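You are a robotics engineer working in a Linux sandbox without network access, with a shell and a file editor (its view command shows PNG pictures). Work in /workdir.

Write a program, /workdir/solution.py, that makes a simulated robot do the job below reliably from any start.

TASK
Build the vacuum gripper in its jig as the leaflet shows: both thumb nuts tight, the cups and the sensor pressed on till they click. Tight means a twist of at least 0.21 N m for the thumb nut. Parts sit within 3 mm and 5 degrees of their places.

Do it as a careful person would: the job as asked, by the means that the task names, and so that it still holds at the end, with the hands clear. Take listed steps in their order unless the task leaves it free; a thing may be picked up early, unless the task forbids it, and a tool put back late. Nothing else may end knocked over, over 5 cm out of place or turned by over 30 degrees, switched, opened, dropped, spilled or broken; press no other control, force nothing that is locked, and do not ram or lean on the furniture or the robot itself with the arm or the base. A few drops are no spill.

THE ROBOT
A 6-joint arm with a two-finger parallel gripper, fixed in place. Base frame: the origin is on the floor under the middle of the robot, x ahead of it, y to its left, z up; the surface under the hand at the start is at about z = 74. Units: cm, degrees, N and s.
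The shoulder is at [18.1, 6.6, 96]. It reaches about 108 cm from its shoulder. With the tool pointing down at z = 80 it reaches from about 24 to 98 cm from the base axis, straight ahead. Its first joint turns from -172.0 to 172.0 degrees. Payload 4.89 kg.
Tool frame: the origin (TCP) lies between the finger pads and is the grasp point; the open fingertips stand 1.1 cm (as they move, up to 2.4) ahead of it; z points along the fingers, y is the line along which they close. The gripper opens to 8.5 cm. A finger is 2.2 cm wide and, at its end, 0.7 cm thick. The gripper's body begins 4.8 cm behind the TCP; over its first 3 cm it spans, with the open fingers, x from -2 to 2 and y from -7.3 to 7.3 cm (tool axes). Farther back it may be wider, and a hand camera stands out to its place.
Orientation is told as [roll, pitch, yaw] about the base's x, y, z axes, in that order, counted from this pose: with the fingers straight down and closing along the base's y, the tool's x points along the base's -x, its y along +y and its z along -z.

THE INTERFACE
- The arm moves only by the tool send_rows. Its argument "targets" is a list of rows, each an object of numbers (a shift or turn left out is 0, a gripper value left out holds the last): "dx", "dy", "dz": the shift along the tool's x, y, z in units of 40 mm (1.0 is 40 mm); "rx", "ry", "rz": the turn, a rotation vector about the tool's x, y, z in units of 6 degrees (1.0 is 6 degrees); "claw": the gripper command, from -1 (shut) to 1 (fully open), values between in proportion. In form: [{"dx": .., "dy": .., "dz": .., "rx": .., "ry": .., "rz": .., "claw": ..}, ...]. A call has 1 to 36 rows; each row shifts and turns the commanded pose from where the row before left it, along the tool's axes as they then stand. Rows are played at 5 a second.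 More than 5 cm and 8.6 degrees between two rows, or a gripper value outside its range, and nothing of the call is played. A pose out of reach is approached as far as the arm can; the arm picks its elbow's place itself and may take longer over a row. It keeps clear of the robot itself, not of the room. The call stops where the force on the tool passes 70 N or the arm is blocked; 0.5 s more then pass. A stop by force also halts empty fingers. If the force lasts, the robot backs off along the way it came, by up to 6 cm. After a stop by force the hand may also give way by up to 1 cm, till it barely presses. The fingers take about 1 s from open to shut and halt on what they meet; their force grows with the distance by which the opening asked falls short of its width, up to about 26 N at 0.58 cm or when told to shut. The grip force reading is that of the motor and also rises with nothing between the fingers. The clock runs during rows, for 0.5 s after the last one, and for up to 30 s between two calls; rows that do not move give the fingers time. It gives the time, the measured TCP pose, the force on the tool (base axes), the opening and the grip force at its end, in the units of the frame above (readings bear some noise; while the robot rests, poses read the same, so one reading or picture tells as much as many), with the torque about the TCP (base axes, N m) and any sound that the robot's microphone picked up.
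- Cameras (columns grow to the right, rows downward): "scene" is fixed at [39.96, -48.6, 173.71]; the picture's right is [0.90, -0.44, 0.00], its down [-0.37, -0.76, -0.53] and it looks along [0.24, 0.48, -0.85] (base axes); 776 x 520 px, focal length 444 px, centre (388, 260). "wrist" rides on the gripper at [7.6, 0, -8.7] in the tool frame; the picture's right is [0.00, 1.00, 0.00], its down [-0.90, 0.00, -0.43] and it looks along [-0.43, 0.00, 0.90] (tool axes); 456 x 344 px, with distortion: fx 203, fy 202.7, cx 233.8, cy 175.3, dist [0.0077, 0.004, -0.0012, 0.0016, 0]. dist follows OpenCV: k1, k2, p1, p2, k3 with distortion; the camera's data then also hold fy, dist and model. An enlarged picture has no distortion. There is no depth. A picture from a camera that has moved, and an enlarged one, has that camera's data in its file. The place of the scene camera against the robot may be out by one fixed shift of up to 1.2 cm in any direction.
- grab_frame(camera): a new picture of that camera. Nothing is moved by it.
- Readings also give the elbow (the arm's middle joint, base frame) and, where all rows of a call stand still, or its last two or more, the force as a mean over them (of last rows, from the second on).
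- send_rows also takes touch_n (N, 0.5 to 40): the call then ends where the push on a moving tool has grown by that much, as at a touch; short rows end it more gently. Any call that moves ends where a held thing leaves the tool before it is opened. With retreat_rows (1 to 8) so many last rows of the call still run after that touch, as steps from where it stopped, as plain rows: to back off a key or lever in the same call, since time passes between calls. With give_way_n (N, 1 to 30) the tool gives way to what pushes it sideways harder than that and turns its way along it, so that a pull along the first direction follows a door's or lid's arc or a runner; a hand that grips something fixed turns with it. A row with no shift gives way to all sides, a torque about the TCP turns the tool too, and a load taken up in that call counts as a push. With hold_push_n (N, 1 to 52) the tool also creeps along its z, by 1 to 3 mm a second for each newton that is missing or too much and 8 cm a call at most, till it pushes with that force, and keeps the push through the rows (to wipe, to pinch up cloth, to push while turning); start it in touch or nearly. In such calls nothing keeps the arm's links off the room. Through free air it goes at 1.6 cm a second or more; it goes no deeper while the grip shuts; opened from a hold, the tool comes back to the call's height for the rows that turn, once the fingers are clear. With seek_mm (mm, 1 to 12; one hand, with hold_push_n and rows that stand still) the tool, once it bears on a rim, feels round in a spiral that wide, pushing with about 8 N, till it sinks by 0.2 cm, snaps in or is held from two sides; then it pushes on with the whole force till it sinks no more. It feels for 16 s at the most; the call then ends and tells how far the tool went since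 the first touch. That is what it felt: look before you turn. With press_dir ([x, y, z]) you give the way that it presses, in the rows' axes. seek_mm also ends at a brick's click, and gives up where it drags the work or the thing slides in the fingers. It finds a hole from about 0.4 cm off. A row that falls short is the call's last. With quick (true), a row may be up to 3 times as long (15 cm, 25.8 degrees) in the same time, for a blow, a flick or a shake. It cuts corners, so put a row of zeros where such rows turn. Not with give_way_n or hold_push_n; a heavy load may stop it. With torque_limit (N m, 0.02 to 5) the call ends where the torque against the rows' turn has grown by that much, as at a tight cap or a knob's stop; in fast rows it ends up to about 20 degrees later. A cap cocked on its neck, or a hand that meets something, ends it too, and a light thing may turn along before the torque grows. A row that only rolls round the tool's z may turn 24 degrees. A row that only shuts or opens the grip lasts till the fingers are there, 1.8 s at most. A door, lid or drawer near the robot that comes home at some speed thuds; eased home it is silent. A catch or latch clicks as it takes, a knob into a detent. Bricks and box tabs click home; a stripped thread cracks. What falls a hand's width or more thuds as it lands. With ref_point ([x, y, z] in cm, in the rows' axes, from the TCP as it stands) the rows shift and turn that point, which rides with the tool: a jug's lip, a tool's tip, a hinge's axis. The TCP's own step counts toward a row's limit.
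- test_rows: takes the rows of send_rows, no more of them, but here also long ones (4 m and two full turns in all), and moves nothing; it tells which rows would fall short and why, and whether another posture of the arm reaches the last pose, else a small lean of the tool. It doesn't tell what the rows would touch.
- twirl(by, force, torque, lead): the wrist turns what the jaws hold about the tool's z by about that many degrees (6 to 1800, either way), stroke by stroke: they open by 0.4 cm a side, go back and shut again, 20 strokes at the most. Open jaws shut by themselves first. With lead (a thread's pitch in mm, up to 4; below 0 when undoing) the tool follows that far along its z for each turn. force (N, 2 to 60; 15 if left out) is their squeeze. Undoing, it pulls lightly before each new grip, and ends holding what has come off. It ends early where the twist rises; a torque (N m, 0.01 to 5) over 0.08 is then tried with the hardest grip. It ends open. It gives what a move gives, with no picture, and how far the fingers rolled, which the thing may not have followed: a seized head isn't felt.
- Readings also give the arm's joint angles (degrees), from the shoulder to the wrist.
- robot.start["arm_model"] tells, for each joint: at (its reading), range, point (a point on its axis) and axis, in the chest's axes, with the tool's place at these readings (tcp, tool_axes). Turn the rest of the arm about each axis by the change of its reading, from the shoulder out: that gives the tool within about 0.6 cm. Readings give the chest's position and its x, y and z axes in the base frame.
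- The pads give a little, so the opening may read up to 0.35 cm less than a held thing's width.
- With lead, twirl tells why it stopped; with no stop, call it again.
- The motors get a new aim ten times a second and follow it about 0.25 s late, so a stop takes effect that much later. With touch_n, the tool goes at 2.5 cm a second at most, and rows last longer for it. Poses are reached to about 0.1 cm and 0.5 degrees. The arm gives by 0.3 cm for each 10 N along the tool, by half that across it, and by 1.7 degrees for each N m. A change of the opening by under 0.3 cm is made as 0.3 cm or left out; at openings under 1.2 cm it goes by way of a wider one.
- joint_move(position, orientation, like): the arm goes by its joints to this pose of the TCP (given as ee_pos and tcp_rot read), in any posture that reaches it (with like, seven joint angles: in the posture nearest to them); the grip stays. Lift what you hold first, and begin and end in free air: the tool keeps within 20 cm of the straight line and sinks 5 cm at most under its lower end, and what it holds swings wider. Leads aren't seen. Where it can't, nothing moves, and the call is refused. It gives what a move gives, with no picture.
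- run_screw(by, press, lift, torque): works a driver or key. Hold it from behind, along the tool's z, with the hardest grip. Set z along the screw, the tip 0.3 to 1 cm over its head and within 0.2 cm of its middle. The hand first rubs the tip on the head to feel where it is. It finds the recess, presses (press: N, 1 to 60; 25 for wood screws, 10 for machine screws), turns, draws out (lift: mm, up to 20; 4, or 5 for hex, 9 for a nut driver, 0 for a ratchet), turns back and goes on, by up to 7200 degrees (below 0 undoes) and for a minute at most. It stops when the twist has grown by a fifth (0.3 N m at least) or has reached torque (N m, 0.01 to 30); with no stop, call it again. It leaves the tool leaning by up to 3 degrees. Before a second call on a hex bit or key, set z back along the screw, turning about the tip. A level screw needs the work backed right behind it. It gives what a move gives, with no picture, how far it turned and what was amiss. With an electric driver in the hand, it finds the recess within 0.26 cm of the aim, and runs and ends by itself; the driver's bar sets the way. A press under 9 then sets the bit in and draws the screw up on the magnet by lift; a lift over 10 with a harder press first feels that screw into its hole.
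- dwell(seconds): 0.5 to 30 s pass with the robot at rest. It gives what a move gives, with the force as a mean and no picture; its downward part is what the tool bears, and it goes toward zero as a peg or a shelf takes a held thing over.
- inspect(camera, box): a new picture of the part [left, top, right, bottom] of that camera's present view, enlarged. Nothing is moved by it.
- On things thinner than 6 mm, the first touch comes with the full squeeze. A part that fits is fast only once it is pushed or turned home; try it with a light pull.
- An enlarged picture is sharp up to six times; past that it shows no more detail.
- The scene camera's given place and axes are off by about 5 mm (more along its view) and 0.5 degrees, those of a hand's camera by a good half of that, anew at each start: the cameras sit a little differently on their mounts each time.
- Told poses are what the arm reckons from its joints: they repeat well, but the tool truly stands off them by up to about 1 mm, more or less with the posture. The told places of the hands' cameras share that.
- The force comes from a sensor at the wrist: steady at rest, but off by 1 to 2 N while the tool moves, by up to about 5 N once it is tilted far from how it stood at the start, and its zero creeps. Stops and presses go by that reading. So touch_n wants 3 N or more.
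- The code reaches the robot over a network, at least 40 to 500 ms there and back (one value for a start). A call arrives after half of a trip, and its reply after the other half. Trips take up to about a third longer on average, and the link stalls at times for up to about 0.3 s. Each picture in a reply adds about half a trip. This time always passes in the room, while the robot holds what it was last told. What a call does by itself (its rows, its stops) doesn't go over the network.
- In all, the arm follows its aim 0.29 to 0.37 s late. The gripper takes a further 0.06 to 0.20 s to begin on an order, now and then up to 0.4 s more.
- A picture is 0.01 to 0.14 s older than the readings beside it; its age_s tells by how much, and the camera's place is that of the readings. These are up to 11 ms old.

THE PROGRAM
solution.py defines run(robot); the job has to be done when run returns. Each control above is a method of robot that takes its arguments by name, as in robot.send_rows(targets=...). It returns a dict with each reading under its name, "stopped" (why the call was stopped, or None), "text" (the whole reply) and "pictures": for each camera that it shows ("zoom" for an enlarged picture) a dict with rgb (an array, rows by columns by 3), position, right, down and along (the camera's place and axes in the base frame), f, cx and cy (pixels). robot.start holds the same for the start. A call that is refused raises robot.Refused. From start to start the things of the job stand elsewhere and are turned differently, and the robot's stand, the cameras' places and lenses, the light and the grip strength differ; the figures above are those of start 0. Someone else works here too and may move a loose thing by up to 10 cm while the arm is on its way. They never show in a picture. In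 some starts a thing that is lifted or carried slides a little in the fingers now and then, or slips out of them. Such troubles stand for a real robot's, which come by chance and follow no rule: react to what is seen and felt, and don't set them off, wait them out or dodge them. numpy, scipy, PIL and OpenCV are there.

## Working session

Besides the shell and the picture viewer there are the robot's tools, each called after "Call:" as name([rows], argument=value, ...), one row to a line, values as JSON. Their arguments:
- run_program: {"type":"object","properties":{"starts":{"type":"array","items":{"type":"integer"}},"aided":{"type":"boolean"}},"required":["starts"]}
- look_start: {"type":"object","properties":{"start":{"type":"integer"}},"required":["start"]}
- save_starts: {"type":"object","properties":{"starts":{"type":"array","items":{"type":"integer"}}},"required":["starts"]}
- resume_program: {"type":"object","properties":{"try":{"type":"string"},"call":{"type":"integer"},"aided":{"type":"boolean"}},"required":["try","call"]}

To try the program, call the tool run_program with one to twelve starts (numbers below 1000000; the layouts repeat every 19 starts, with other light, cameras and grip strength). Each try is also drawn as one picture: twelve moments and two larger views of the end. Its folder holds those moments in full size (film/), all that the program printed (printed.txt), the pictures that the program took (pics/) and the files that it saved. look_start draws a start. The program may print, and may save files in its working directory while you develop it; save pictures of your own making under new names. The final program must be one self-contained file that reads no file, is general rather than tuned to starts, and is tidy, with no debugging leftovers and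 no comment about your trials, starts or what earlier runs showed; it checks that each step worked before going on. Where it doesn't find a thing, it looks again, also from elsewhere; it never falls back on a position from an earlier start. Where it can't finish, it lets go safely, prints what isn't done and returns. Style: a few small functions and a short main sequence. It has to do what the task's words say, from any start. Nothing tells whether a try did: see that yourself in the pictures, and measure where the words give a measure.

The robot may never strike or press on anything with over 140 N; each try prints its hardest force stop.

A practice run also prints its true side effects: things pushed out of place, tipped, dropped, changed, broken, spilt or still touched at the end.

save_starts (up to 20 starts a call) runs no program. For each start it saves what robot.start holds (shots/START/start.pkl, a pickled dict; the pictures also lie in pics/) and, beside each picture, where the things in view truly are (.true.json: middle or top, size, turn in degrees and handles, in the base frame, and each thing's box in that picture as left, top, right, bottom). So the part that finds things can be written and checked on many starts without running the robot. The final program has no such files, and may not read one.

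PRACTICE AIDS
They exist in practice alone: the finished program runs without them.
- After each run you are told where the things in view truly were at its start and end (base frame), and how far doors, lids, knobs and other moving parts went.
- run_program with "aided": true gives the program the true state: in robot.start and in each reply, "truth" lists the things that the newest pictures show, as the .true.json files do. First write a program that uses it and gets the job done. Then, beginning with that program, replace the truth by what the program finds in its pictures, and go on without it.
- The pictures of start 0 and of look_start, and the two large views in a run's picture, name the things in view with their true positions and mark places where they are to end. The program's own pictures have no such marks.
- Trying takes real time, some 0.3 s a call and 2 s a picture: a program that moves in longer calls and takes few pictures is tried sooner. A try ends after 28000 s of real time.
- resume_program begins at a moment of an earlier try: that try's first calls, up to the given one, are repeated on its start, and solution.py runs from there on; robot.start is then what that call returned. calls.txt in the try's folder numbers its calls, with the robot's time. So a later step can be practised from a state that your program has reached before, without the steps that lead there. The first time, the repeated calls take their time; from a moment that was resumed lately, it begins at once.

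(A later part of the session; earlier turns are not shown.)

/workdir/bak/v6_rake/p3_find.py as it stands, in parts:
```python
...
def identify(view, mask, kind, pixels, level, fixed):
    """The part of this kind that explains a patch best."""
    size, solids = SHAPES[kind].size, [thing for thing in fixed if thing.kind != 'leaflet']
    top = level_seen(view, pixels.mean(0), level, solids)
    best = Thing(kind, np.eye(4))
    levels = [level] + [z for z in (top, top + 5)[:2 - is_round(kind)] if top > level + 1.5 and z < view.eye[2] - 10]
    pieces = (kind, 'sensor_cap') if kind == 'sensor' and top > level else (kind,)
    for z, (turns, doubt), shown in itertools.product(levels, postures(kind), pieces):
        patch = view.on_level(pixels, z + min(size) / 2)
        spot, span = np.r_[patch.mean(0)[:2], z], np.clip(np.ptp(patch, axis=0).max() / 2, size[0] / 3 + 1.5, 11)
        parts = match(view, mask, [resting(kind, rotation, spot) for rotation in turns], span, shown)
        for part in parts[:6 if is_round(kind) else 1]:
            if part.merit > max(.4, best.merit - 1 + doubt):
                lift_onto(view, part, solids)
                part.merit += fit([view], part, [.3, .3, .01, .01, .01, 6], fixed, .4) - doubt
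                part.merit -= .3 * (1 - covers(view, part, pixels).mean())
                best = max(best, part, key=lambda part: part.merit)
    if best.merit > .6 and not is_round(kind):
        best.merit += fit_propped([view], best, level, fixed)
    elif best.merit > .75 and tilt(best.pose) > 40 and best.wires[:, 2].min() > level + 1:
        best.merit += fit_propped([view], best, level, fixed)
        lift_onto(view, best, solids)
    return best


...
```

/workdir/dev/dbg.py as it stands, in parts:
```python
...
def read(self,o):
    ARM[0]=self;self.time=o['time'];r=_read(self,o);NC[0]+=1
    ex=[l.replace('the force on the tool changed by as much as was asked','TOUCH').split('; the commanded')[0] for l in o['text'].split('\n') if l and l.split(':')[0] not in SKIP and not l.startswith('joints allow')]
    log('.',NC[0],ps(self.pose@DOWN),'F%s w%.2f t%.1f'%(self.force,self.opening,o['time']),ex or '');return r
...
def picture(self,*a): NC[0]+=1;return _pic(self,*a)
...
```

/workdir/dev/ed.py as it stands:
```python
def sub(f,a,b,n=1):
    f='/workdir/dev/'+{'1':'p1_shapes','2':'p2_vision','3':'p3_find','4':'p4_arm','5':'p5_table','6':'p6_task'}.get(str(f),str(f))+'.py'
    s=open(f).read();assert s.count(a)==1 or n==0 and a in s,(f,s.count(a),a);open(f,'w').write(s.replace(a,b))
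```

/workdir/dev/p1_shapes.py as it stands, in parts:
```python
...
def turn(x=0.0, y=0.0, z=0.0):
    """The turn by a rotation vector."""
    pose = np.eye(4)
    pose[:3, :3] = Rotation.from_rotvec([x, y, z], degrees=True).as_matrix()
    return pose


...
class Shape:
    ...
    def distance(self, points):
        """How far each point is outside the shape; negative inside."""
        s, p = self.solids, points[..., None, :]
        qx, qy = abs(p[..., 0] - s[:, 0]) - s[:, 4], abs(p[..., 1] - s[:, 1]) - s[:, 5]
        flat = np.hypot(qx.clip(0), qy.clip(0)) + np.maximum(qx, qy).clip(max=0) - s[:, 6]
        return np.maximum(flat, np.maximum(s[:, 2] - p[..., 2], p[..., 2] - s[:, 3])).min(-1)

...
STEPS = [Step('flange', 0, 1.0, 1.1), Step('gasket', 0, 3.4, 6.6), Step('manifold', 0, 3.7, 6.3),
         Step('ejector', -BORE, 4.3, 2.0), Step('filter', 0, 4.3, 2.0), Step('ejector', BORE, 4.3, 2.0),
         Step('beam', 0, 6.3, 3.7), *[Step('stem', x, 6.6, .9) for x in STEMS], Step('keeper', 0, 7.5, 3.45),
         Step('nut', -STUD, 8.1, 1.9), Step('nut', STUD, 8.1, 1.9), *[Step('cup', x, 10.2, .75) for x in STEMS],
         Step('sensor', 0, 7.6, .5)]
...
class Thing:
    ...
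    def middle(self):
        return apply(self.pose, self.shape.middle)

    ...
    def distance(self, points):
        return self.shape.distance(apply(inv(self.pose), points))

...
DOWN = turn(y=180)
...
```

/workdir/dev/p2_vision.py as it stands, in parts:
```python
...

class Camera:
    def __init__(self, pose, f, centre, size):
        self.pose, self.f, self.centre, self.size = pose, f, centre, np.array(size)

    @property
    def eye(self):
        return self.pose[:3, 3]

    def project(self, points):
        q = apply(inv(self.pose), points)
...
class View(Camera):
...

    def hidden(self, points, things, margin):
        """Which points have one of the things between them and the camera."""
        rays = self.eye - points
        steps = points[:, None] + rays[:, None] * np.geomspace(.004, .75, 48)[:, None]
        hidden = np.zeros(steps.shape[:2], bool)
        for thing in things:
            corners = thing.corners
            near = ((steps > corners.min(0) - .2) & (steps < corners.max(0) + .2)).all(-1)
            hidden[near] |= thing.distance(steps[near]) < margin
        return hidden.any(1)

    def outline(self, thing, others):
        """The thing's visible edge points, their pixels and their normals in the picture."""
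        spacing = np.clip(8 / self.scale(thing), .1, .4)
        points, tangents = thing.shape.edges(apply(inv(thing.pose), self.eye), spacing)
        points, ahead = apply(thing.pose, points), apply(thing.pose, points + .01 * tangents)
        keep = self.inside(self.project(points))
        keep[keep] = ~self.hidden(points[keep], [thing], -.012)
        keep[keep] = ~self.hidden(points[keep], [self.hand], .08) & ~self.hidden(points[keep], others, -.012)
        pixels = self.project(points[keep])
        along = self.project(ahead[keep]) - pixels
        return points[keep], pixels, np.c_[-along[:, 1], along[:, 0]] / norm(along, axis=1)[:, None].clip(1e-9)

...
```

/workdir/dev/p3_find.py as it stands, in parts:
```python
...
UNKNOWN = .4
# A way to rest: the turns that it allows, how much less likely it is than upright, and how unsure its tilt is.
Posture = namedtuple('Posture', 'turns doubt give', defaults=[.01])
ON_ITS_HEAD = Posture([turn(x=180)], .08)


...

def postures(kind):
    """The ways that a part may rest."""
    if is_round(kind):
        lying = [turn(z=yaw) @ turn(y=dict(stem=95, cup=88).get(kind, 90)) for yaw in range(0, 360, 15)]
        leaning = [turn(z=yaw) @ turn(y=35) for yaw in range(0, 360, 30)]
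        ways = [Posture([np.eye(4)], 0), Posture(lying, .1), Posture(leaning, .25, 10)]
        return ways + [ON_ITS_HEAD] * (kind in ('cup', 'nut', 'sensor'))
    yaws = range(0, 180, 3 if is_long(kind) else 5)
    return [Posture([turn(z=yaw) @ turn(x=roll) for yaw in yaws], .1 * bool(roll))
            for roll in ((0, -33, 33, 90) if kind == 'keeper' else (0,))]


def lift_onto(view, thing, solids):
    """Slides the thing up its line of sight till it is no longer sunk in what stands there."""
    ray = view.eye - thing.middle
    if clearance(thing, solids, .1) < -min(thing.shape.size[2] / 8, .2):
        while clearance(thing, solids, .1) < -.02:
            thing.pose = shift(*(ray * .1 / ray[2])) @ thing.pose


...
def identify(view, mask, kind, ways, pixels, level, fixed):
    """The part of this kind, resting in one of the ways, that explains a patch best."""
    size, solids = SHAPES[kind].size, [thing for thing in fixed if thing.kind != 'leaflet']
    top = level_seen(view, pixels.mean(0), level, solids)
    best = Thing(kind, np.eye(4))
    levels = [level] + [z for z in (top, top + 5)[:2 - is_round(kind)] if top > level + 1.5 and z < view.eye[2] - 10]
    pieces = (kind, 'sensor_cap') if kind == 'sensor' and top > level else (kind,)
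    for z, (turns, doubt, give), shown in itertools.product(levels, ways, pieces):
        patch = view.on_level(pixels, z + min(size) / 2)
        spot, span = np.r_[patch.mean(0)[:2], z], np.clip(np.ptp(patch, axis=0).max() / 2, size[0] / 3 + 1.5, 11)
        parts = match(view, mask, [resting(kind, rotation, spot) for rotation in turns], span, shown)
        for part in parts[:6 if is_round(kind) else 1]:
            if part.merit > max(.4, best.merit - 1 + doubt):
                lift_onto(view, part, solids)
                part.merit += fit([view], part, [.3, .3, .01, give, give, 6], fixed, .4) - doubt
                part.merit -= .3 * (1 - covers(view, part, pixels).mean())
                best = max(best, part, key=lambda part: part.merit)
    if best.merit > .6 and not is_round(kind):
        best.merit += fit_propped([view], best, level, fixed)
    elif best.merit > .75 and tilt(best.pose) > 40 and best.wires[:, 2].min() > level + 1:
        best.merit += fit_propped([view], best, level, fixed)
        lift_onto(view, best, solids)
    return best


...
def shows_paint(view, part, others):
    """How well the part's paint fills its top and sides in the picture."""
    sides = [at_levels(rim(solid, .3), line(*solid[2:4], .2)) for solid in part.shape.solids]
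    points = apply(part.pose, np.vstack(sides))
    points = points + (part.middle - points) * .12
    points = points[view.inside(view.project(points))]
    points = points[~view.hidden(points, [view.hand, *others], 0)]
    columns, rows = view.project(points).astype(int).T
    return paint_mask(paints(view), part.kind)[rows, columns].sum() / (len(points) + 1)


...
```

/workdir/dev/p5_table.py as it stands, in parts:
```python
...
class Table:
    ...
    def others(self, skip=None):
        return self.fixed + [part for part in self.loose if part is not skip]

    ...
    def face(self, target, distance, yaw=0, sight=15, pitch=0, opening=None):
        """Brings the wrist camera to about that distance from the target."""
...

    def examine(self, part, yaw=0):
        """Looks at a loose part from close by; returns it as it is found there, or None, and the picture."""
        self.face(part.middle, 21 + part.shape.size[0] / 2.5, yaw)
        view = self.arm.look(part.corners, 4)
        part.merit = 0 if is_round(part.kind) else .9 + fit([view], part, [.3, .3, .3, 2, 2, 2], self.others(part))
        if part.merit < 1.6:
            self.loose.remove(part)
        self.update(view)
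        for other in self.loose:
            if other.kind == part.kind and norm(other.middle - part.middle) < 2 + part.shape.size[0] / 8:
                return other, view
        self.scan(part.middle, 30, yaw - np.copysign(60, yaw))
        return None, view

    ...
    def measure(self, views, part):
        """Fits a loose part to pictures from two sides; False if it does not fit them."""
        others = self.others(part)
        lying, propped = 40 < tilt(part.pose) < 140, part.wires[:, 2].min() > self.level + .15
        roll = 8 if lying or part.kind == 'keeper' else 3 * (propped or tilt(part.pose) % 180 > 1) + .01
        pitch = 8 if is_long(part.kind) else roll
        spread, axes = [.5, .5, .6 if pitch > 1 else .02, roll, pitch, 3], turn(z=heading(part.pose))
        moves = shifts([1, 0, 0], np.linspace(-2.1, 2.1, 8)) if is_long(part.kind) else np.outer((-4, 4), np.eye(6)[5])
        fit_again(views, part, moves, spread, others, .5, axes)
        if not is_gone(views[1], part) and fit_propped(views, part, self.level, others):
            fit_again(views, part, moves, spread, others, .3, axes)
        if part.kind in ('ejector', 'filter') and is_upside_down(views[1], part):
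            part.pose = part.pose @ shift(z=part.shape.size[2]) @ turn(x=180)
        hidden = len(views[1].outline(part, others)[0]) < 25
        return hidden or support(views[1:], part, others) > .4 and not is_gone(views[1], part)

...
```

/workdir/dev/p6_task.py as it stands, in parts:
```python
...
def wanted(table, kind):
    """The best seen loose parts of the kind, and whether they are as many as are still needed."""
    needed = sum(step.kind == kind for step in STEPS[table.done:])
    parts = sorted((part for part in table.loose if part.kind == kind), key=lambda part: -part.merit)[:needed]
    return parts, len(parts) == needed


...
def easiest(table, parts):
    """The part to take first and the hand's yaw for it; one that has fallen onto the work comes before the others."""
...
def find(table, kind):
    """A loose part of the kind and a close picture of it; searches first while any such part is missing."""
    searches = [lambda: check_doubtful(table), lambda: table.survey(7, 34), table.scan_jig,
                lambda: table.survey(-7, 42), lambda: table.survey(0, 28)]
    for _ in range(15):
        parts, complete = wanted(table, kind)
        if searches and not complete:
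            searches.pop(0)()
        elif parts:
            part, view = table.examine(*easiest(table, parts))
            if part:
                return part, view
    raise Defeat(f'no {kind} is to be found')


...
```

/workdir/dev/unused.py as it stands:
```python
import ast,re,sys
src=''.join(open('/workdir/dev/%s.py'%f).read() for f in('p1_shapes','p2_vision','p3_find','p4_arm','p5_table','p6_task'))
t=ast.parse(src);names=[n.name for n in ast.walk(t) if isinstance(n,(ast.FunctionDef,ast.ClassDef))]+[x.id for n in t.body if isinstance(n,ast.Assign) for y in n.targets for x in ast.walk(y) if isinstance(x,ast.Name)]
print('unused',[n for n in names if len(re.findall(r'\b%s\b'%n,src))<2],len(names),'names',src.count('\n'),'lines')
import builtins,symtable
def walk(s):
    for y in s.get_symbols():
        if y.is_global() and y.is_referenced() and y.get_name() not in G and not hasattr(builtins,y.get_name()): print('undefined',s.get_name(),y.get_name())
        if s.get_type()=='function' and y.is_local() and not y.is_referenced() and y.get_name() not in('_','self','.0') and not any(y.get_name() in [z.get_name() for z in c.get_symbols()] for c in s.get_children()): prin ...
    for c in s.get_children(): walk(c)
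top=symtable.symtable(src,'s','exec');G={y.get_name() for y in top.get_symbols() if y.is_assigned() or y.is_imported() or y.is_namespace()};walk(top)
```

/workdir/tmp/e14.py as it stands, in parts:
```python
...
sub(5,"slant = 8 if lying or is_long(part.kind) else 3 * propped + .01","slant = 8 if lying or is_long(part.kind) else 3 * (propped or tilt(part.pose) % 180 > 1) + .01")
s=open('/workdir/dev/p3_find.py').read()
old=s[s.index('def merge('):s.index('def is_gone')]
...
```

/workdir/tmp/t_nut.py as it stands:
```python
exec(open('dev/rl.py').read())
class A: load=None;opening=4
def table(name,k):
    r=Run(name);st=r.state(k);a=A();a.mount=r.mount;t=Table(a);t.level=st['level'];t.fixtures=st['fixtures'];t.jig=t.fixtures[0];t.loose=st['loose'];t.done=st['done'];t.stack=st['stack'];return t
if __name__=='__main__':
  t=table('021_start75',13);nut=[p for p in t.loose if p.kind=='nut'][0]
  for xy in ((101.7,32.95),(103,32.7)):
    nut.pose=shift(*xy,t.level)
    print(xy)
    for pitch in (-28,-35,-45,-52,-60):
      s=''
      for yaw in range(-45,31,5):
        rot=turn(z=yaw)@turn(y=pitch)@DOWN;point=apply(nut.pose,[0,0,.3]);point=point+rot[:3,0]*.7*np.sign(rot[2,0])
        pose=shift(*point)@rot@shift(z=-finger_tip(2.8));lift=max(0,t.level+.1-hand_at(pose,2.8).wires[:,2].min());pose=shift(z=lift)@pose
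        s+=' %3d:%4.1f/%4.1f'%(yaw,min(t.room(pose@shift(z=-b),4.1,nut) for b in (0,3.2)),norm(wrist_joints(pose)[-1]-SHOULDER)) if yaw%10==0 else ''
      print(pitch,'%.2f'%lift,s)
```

```bash
cd /workdir && python3 - <<'E'
import sys;sys.path.insert(0,'dev')
from ed import sub
f='dev/p3_find.py';s=open(f).read();o=open('bak/v6_rake/p3_find.py').read()
a=s.index('def postures(kind):');b=s.index('def lift_onto(')
s=s[:a]+o[o.index('def postures(kind):'):o.index('def lift_onto(')]+s[b:]
open(f,'w').write(s)
sub(3,'''# A way to rest: the turns that it allows, how much less likely it is than upright, and how unsure its tilt is.
Posture = namedtuple('Posture', 'turns doubt give', defaults=[.01])
ON_ITS_HEAD = Posture([turn(x=180)], .08)
''','')
sub(3,'[ON_ITS_HEAD]',"postures('sensor')[-1:]")
sub(3,'for z, (turns, doubt, give), shown in','for z, (turns, doubt), shown in')
sub(3,'[.3, .3, .01, give, give, 6]','[.3, .3, .01, .01, .01, 6]')
# hidden as a free function
sub(2,'''    def hidden(self, points, things, margin):
        """Which points have one of the things between them and the camera."""
        rays = self.eye - points
        steps = points[:, None] + rays[:, None] * np.geomspace(.004, .75, 48)[:, None]
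        hidden = np.zeros(steps.shape[:2], bool)
        for thing in things:
            corners = thing.corners
            near = ((steps > corners.min(0) - .2) & (steps < corners.max(0) + .2)).all(-1)
            hidden[near] |= thing.distance(steps[near]) < margin
        return hidden.any(1)

''','')
sub(2,'''class Camera:
''','''def hidden(eye, points, things, margin=0):
    """Which points have one of the things between them and the eye."""
    steps = points[:, None] + (eye - points)[:, None] * np.geomspace(.004, .75, 48)[:, None]
    blocked = np.zeros(steps.shape[:2], bool)
    for thing in things:
        corners = thing.corners
        near = ((steps > corners.min(0) - .2) & (steps < corners.max(0) + .2)).all(-1)
        blocked[near] |= thing.distance(steps[near]) < margin
    return blocked.any(1)


class Camera:
''')
sub(2,'''        keep[keep] = ~self.hidden(points[keep], [thing], -.012)
        keep[keep] = ~self.hidden(points[keep], [self.hand], .08) & ~self.hidden(points[keep], others, -.012)
''','''        keep[keep] = ~hidden(self.eye, points[keep], [thing], -.012)
        keep[keep] = ~hidden(self.eye, points[keep], [self.hand], .08) & ~hidden(self.eye, points[keep], others, -.012)
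''')
sub(3,'~view.hidden(points, [view.hand, *others], 0)','~hidden(view.eye, points, [view.hand, *others])')
sub(5,'''        hidden = len(views[1].outline(part, others)[0]) < 25
        return hidden or support''','''        unseen = len(views[1].outline(part, others)[0]) < 25
        return unseen or support''')
sub(5,'''    def examine(self, part, yaw=0):
        """Looks at a loose part from close by; returns it as it is found there, or None, and the picture."""
        self.face(part.middle, 21 + part.shape.size[0] / 2.5, yaw)
''','''    def unseen_share(self, part, yaw, pitch):
        """How much of a part the camera would miss if it faced it so."""
        eye = part.middle - 22 * (turn(z=yaw) @ DOWN @ turn(y=pitch - 15))[:3, 2]
        return hidden(eye, part.wires + [0, 0, .3], self.others(part)).mean()

    def examine(self, part, yaw=0):
        """Looks at a loose part from close by; returns it as it is found there, or None, and the picture."""
        yaw, pitch = min((yaw, 0), (0, 35), (0, -20), key=lambda side: max(self.unseen_share(part, *side), .3))
        self.face(part.middle, 21 + part.shape.size[0] / 2.5, yaw, pitch=pitch)
''')
sub(6,'''    for _ in range(15):
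        parts, complete = wanted(table, kind)
        if searches and not complete:
            searches.pop(0)()
        elif parts:
            part, view = table.examine(*easiest(table, parts))
            if part:
                return part, view
''','''    misses = 0
    for _ in range(20):
        parts, complete = wanted(table, kind)
        if searches and (not complete or misses > 1):
            searches.pop(0)()
            misses = 0
        elif parts:
            part, view = table.examine(*easiest(table, parts))
            if part:
                return part, view
            misses += 1
''')
sub(6,'searches first while any such part is missing."""','searches first while any such part is amiss."""')
E
grep -n "hidden" dev/p*.py dev/dbg.py dev/rl.py; awk 'length>120' dev/p*.py
cat > tmp/t_vp.py <<'E'
exec(open('tmp/t_nut.py').read().split("if __name__")[0])
import glob
for d in sorted(glob.glob('runs/02[89]_*')):
    n=os.path.basename(d);out=[]
    for k in (0,7,12,14,18):
        try: t=table(n,k)
        except Exception: continue
        for p in t.loose:
            if p.kind!=STEPS[k].kind and k: continue
            u=[t.unseen_share(p,y,0) for y in(-90,0,90)]
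            if max(u)>.3: out.append((k,p.kind,p.middle.round(0).tolist(),round(p.merit,1),np.round(u,2).tolist(),round(t.unseen_share(p,0,35),2),round(t.unseen_share(p,0,-20),2)))
    if out: print(n,out)
E
python3 tmp/t_vp.py | sed 's/np.float64//g'
```

```text
dev/p2_vision.py:10:def hidden(eye, points, things, margin=0):
dev/p2_vision.py:76:        keep[keep] = ~hidden(self.eye, points[keep], [thing], -.012)
dev/p2_vision.py:77:        keep[keep] = ~hidden(self.eye, points[keep], [self.hand], .08) & ~hidden(self.eye, points[keep], others, -.012)
dev/p3_find.py:206:    points = points[~hidden(view.eye, points, [view.hand, *others])]
dev/p5_table.py:226:        return hidden(eye, part.wires + [0, 0, .3], self.others(part)).mean()
028_start103 [(14, 'cup', [71.0, -23.0, 75.0], (1.9), [0.32, 0.0, 0.0], (0.0), (0.0))]
028_start105 [(12, 'nut', [79.0, 11.0, 76.0], (1.2), [0.22, 1.0, 0.2], (0.0), (0.97))]
```

```bash
cd /workdir && ls dev bak && wc -l dev/p*.py
```

```text
bak:
clean_v3b.py
clean_v3c.py
clean_v3d.py
clean_v3e.py
clean_v4a.py
clean_v4b.py
clean_v4b_check.py
v1
v2
v4
v5_lastresort
v6_rake

dev:
build.sh
data.py
dbg.py
drop.py
drop2.py
ed.py
geo.py
mkresume.sh
mont.py
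old_p4.py
p1_shapes.py
p2_vision.py
p3_find.py
p4_arm.py
p5_table.py
p6_task.py
resume.py
rl.py
story.sh
sum.sh
t1.py
t2.py
unused.py
x0.py
  270 dev/p1_shapes.py
  167 dev/p2_vision.py
  265 dev/p3_find.py
  166 dev/p4_arm.py
  429 dev/p5_table.py
  325 dev/p6_task.py
 1622 total
```

```bash
cd /workdir && cat dev/build.sh dev/sum.sh && dev/build.sh && awk 'length>120' dev/p*.py; python3 dev/unused.py | grep -v "unused local"; cat dev/p1_shapes.py
```

```text
#!/bin/bash
# dev/build.sh [final | extra files...]
cd /workdir
cat dev/p1_shapes.py dev/p2_vision.py dev/p3_find.py dev/p4_arm.py dev/p5_table.py dev/p6_task.py > solution.py
if [ "$1" != final ]; then cat dev/dbg.py "$@" >> solution.py; fi
python3 -m py_compile solution.py && wc -l solution.py
#!/bin/bash
# dev/sum.sh 012 -> setbacks with context
for d in /workdir/runs/$1_*; do echo "== $(basename $d) $(grep -c 'since the first touch' $d/log.txt) seeks; $(grep '^> do' $d/log.txt | tail -1)"; grep -n -B${2:-1} -E '!!|< is_home False' $d/log.txt | cut -c1-${3:-170} | head -${4:-24}; done
1704 solution.py
unused [] 201 names 1622 lines
"""Builds the vacuum gripper in its jig.

Lengths are in cm and angles in degrees. A pose is a 4x4 matrix in the base frame. A part's own frame
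has its origin under the middle of its foot, x along its length and z up.
"""
import contextlib
import copy
import functools
import itertools
from collections import namedtuple

import cv2
import numpy as np
from scipy.spatial.transform import Rotation

inv, norm = np.linalg.inv, np.linalg.norm


# ---------------------------------------------------------------- poses and shapes

def shift(x=0.0, y=0.0, z=0.0):
    pose = np.eye(4)
    pose[:3, 3] = x, y, z
    return pose


def turn(x=0.0, y=0.0, z=0.0):
    """The turn by a rotation vector."""
    pose = np.eye(4)
    pose[:3, :3] = Rotation.from_rotvec([x, y, z], degrees=True).as_matrix()
    return pose


def rotvec(pose):
    return Rotation.from_matrix(pose[:3, :3]).as_rotvec(degrees=True)


def apply(pose, points):
    return np.asarray(points, float) @ pose[:3, :3].T + pose[:3, 3]


def heading(pose):
    return np.degrees(np.arctan2(pose[1, 0], pose[0, 0]))


def tilt(pose):
    return np.degrees(np.arccos(np.clip(pose[2, 2], -1, 1)))


def righting(pose):
    """The least turn that stands the pose upright."""
    axis = np.cross(pose[:3, 2], [0, 0, 1])
    return turn(*axis / max(norm(axis), 1e-9) * tilt(pose))


def wrap(angle, period=360):
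    return (angle + period / 2) % period - period / 2


def box(x, y, z0, z1, length, width, edges='tbv'):
    """A solid; edges names those that show in a picture: t(op), b(ottom), v(ertical)."""
    return (x, y, z0, z1, length / 2, width / 2, 0), edges


def rod(x, z0, z1, radius, edges='tbv', y=0):
    return (x, y, z0, z1, 0, 0, radius), edges


def ring(x, z, radius, y=0):
    """A circle that shows but has no bulk, such as the rim of a hole."""
    return rod(x, z, z, radius, 't', y)


def pair(make, *places):
    return [make(side * x) for x in places for side in (-1, 1)]


def rim(solid, spacing):
    """Points all round a solid's ground plan, the first one again at the end."""
    x, y, _, _, hx, hy, r = solid
    if r:
        angles = np.linspace(0, 2 * np.pi, 4 * int(np.clip(1.6 * r / spacing, 4, 12)) + 1)
        return np.c_[x + r * np.cos(angles), y + r * np.sin(angles)]
    corners = np.array([[-hx, -hy], [hx, -hy], [hx, hy], [-hx, hy], [-hx, -hy]]) + [x, y]
    return np.vstack([line(a, b, spacing)[:-1] for a, b in zip(corners, corners[1:])] + [corners[0]])


def line(a, b, spacing):
    return np.linspace(a, b, int(norm(np.subtract(a, b)) / spacing) + 2)


def at_levels(plan, levels):
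    return np.vstack([np.c_[plan, np.full(len(plan), z)] for z in levels])


class Shape:
    """Upright boxes and rods."""

    def __init__(self, pieces):
        self.pieces = pieces
        self.solids = np.array([solid for solid, _ in pieces if solid[3] > solid[2]], float)
        self.hulls = [at_levels(rim(s, .4 if s[6] else 99), s[2:4]) for s in self.solids]
        self.wires = np.vstack([at_levels(rim(s, .7), s[2:4]) for s in self.solids] +
                               [at_levels(rim(s, 99), line(s[2], s[3], .7)) for s in self.solids])
        low, high = self.wires.min(0), self.wires.max(0)
        self.corners = np.array(list(itertools.product(*zip(low, high))))
        self.middle, self.size = (low + high) / 2, high - low

    def distance(self, points):
        """How far each point is outside the shape; negative inside."""
        s, p = self.solids, points[..., None, :]
        qx, qy = abs(p[..., 0] - s[:, 0]) - s[:, 4], abs(p[..., 1] - s[:, 1]) - s[:, 5]
        flat = np.hypot(qx.clip(0), qy.clip(0)) + np.maximum(qx, qy).clip(max=0) - s[:, 6]
        return np.maximum(flat, np.maximum(s[:, 2] - p[..., 2], p[..., 2] - s[:, 3])).min(-1)

    def edges(self, eye, spacing):
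        """Points on the edges and on the outline as seen from the eye, and their tangents."""
        lines = []
        for solid, which in self.pieces:
            x, y, z0, z1, _, _, r = solid
            lines += [at_levels(rim(solid, spacing), [z]) for z, letter in ((z1, 't'), (z0, 'b')) if letter in which]
            posts = rim(solid, 99)[:4]
            if r:
                aside = np.arccos(min(1, r / np.hypot(eye[0] - x, eye[1] - y)))
                angles = np.arctan2(eye[1] - y, eye[0] - x) + np.array([-aside, aside])
                posts = np.c_[x + r * np.cos(angles), y + r * np.sin(angles)]
            lines += [line((*post, z0), (*post, z1), spacing) for post in posts if 'v' in which]
        starts, ends = np.vstack([points[:-1] for points in lines]), np.vstack([points[1:] for points in lines])
        return (starts + ends) / 2, (ends - starts) / norm(ends - starts, axis=1)[:, None]


STUD, BORE, STEMS = 3.4, 1.7, (-12, -8.2, 8.2, 12)
CARTRIDGE = [rod(0, .1, 2.96, .6, 'bv'), ring(0, 3.1, .5), rod(0, 0, 3.1, .48, '')]
SENSOR_CAP = rod(0, 2.43, 3.05, .85, 'tv')
SCREWS = [(-5.73, 0), (5.73, 0), *itertools.product((-3.615, 3.615), (-3.286, 3.286))]
NEST = [box(0, 0, .84, 1.97, 13.15, 7.97), ring(0, 1.97, 2.25), *[ring(x, 2.68, .464, y) for x, y in SCREWS],
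        *pair(lambda x: box(x, 0, .84, 6.25, 1.55, 2.75), 10.08),
        *pair(lambda x: box(x, 0, 1.97, 2.57, 1.35, 4.07, 't'), 5.655),
        *[box(x, y, 1.97, 2.57, 2.02, 1.255, 't') for x in (-3.615, 3.615) for y in (-3.21, 3.21)]]
SHAPES = {name: Shape(pieces) for name, pieces in dict(
    jig=[box(0, 0, 0, .84, 28.8, 10.9, 't'), *NEST],
    nest=NEST,
    bright_spots=[*pair(lambda x: rod(x, 3.4, 10, .45), STUD), *pair(lambda x: box(x, 0, 4.3, 5.7, 1.2, 1.3), 5.35),
                  *pair(lambda x: rod(x, 7.3, 7.5, .6), BORE), *[rod(x, 2.5, 2.7, .5, y=y) for x, y in SCREWS]],
    racks=[box(-27.5, -3.4, 0, 1.2, 16, 3), box(-27.5, -3.4, 0, .7, 18.6, 1.5),
           box(-27.5, 3.7, 0, 1.2, 16.8, 3.4), box(-27.5, 3.7, 0, .7, 19.4, 1.5)],
    rests=[box(-20.5, -11, 0, .4, 10, 1.2), *pair(lambda x: box(x - 20.5, -11, 0, 1, .8, 4.5), 5),
           box(36.5, 4, 0, .4, 5.6, 1.2), *pair(lambda x: box(x + 36.5, 4, 0, 1, .8, 6.2), 2.8)],
    leaflet=[box(14.85, 0, -.3, 0, 29.7, 42, 't')],
    flange=[rod(0, 0, 1, 2.2, ''), box(0, 0, 1, 2.38, 9.6, 4.8),
            *pair(lambda x: rod(x, 2.38, 8.85, .4, 'bv'), STUD), *pair(lambda x: ring(x, 9, .3), STUD)],
    gasket=[box(0, 0, 0, .3, 9.58, 4.78, 'tb'), box(0, 0, .3, .3, 4.43, 1.4, 't'),
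            *pair(lambda x: ring(x, .3, .472), STUD)],
    manifold=[box(0, 0, 0, 2.6, 9.57, 4.76), *pair(lambda x: box(x, 0, .7, 1.9, 1.1, 1.2, ''), 5.35),
              ring(0, 2.6, .65), *pair(lambda x: ring(x, 2.6, .65), BORE), *pair(lambda x: ring(x, 2.6, .478), STUD)],
    ejector=CARTRIDGE,
    filter=CARTRIDGE,
    beam=[box(0, 0, 0, 1.2, 27, 3.6), ring(0, 1.2, .65), *pair(lambda x: ring(x, 1.2, .65), BORE),
          *pair(lambda x: ring(x, 1.2, .425), STUD), *[ring(x, 1.2, .82) for x in STEMS]],
    stem=[rod(0, .03, .86, .795), rod(0, .86, 3.2, .6, 'bv'), rod(0, 3.2, 3.6, .5, 't'),
          rod(0, 3.6, 4.2, .4, 'v'), ring(0, 4.35, .3)],
    keeper=[box(0, 0, 0, .6, 27, 2.8), ring(0, .6, .475), *pair(lambda x: ring(x, .6, .425), STUD),
            *[ring(x, .6, .64) for x in STEMS]],
    nut=[rod(0, 0, .4, .8, 'bv'), ring(0, 0, .43), rod(0, .45, 1.43, 1.38), ring(0, 1.5, .43)],
    cup=[rod(0, 0, 1, .9, 'bv'), rod(0, 1.3, 1.5, 1.3, 'b'), rod(0, 1, 2.4, 1.05, ''), rod(0, 2.35, 2.4, 1.4, 't')],
    sensor=[rod(0, 0, .55, .45, ''), rod(0, .55, 2.43, .9), SENSOR_CAP],
    sensor_cap=[SENSOR_CAP],
).items()}

# The leaflet's steps. x: the place along the jig; z: the height of the part's foot over the table when it is home;
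# entry: how far above home the part first meets the others.
Step = namedtuple('Step', 'kind x z entry')
STEPS = [Step('flange', 0, 1.0, 1.1), Step('gasket', 0, 3.4, 6.6), Step('manifold', 0, 3.7, 6.3),
         Step('ejector', -BORE, 4.3, 2.0), Step('filter', 0, 4.3, 2.0), Step('ejector', BORE, 4.3, 2.0),
         Step('beam', 0, 6.3, 3.7), *[Step('stem', x, 6.6, .9) for x in STEMS], Step('keeper', 0, 7.5, 3.45),
         Step('nut', -STUD, 8.1, 1.9), Step('nut', STUD, 8.1, 1.9), *[Step('cup', x, 10.2, .75) for x in STEMS],
         Step('sensor', 0, 7.6, .5)]


@functools.lru_cache
def stack_shape(count):
    """The parts of the first so many steps, put together."""
    return Shape([((x + step.x, y, z0 + step.z, z1 + step.z, *rest), edges) for step in STEPS[:count]
                  for (x, y, z0, z1, *rest), edges in SHAPES[step.kind].pieces])


class Thing:
    def __init__(self, kind, pose, shape=None):
        self.kind, self.pose, self.shape, self.merit = kind, pose, shape or SHAPES[kind], 0

    @property
    def wires(self):
        return apply(self.pose, self.shape.wires)

    @property
    def middle(self):
        return apply(self.pose, self.shape.middle)

    @property
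    def corners(self):
        return apply(self.pose, self.shape.corners)

    def distance(self, points):
        return self.shape.distance(apply(inv(self.pose), points))

    def nearest(self, points, enough):
        """The least distance of the points, up to enough."""
        corners = self.corners
        near = ((points > corners.min(0) - enough) & (points < corners.max(0) + enough)).all(-1)
        return self.distance(points[near]).min(initial=enough)


def clearance(thing, others, enough=2.0):
    """The least gap between the thing and the others, up to enough; negative where they overlap."""
    wires, least = thing.wires, enough
    low, high = wires.min(0) - enough, wires.max(0) + enough
    for other in others:
        corners = other.corners
        if (corners.max(0) > low).all() and (corners.min(0) < high).all():
            least = min(least, other.nearest(wires, enough), thing.nearest(other.wires, enough))
    return least


def is_round(kind):
    return SHAPES[kind].size[0] < 4


def is_long(kind):
    return SHAPES[kind].size[0] > 20


def resting(kind, rotation, spot):
    """The thing so turned, with its middle over the spot and its lowest point level with it."""
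    thing = Thing(kind, rotation)
    thing.pose = shift(*(spot - np.r_[thing.middle[:2], thing.wires[:, 2].min()])) @ rotation
    return thing


# ---------------------------------------------------------------- the hand

DOWN = turn(y=180)
WIDE = 8.5


def finger_tip(opening):
    """How far the fingertips stand ahead of the TCP: they swing forward as they shut."""
    return min(np.sqrt(5.72 ** 2 - (opening / 2 - .47) ** 2) - 3.22, 2.42)


def tips_at(point, rotation, opening):
    """The pose of the hand, so turned, with its fingertips either side of the point."""
    return shift(*point) @ rotation @ shift(z=-finger_tip(opening))


@functools.lru_cache
def hand_shape(opening):
    tip, half = finger_tip(opening), opening / 2
    pieces = [box(0, 0, -10.5, -4.8, 4, 8.6), rod(0, -30, -10.3, 4.2), box(-4.2, 0, -12.3, -8.4, 2.6, 4),
              box(7, 0, -12.5, -8.4, 5.6, 2.8)]
    for side in (-1, 1):
        pieces += [box(0, side * (half + .37), tip - 3.8, tip, 2.2, .74),
                   box(0, side * (half + .7), tip - 3.8, tip - .6, 1.4, 1.4),
                   box(0, side * (half + 1.5), tip - 6, tip - 3.8, 3, 3),
                   box(0, side * (half / 2 + 2.9), -9.5, tip - 5.5, 3.6, 4.9)]
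    return Shape(pieces)


def hand_at(pose, opening):
    return Thing('hand', pose, hand_shape(round(opening, 1)))
```

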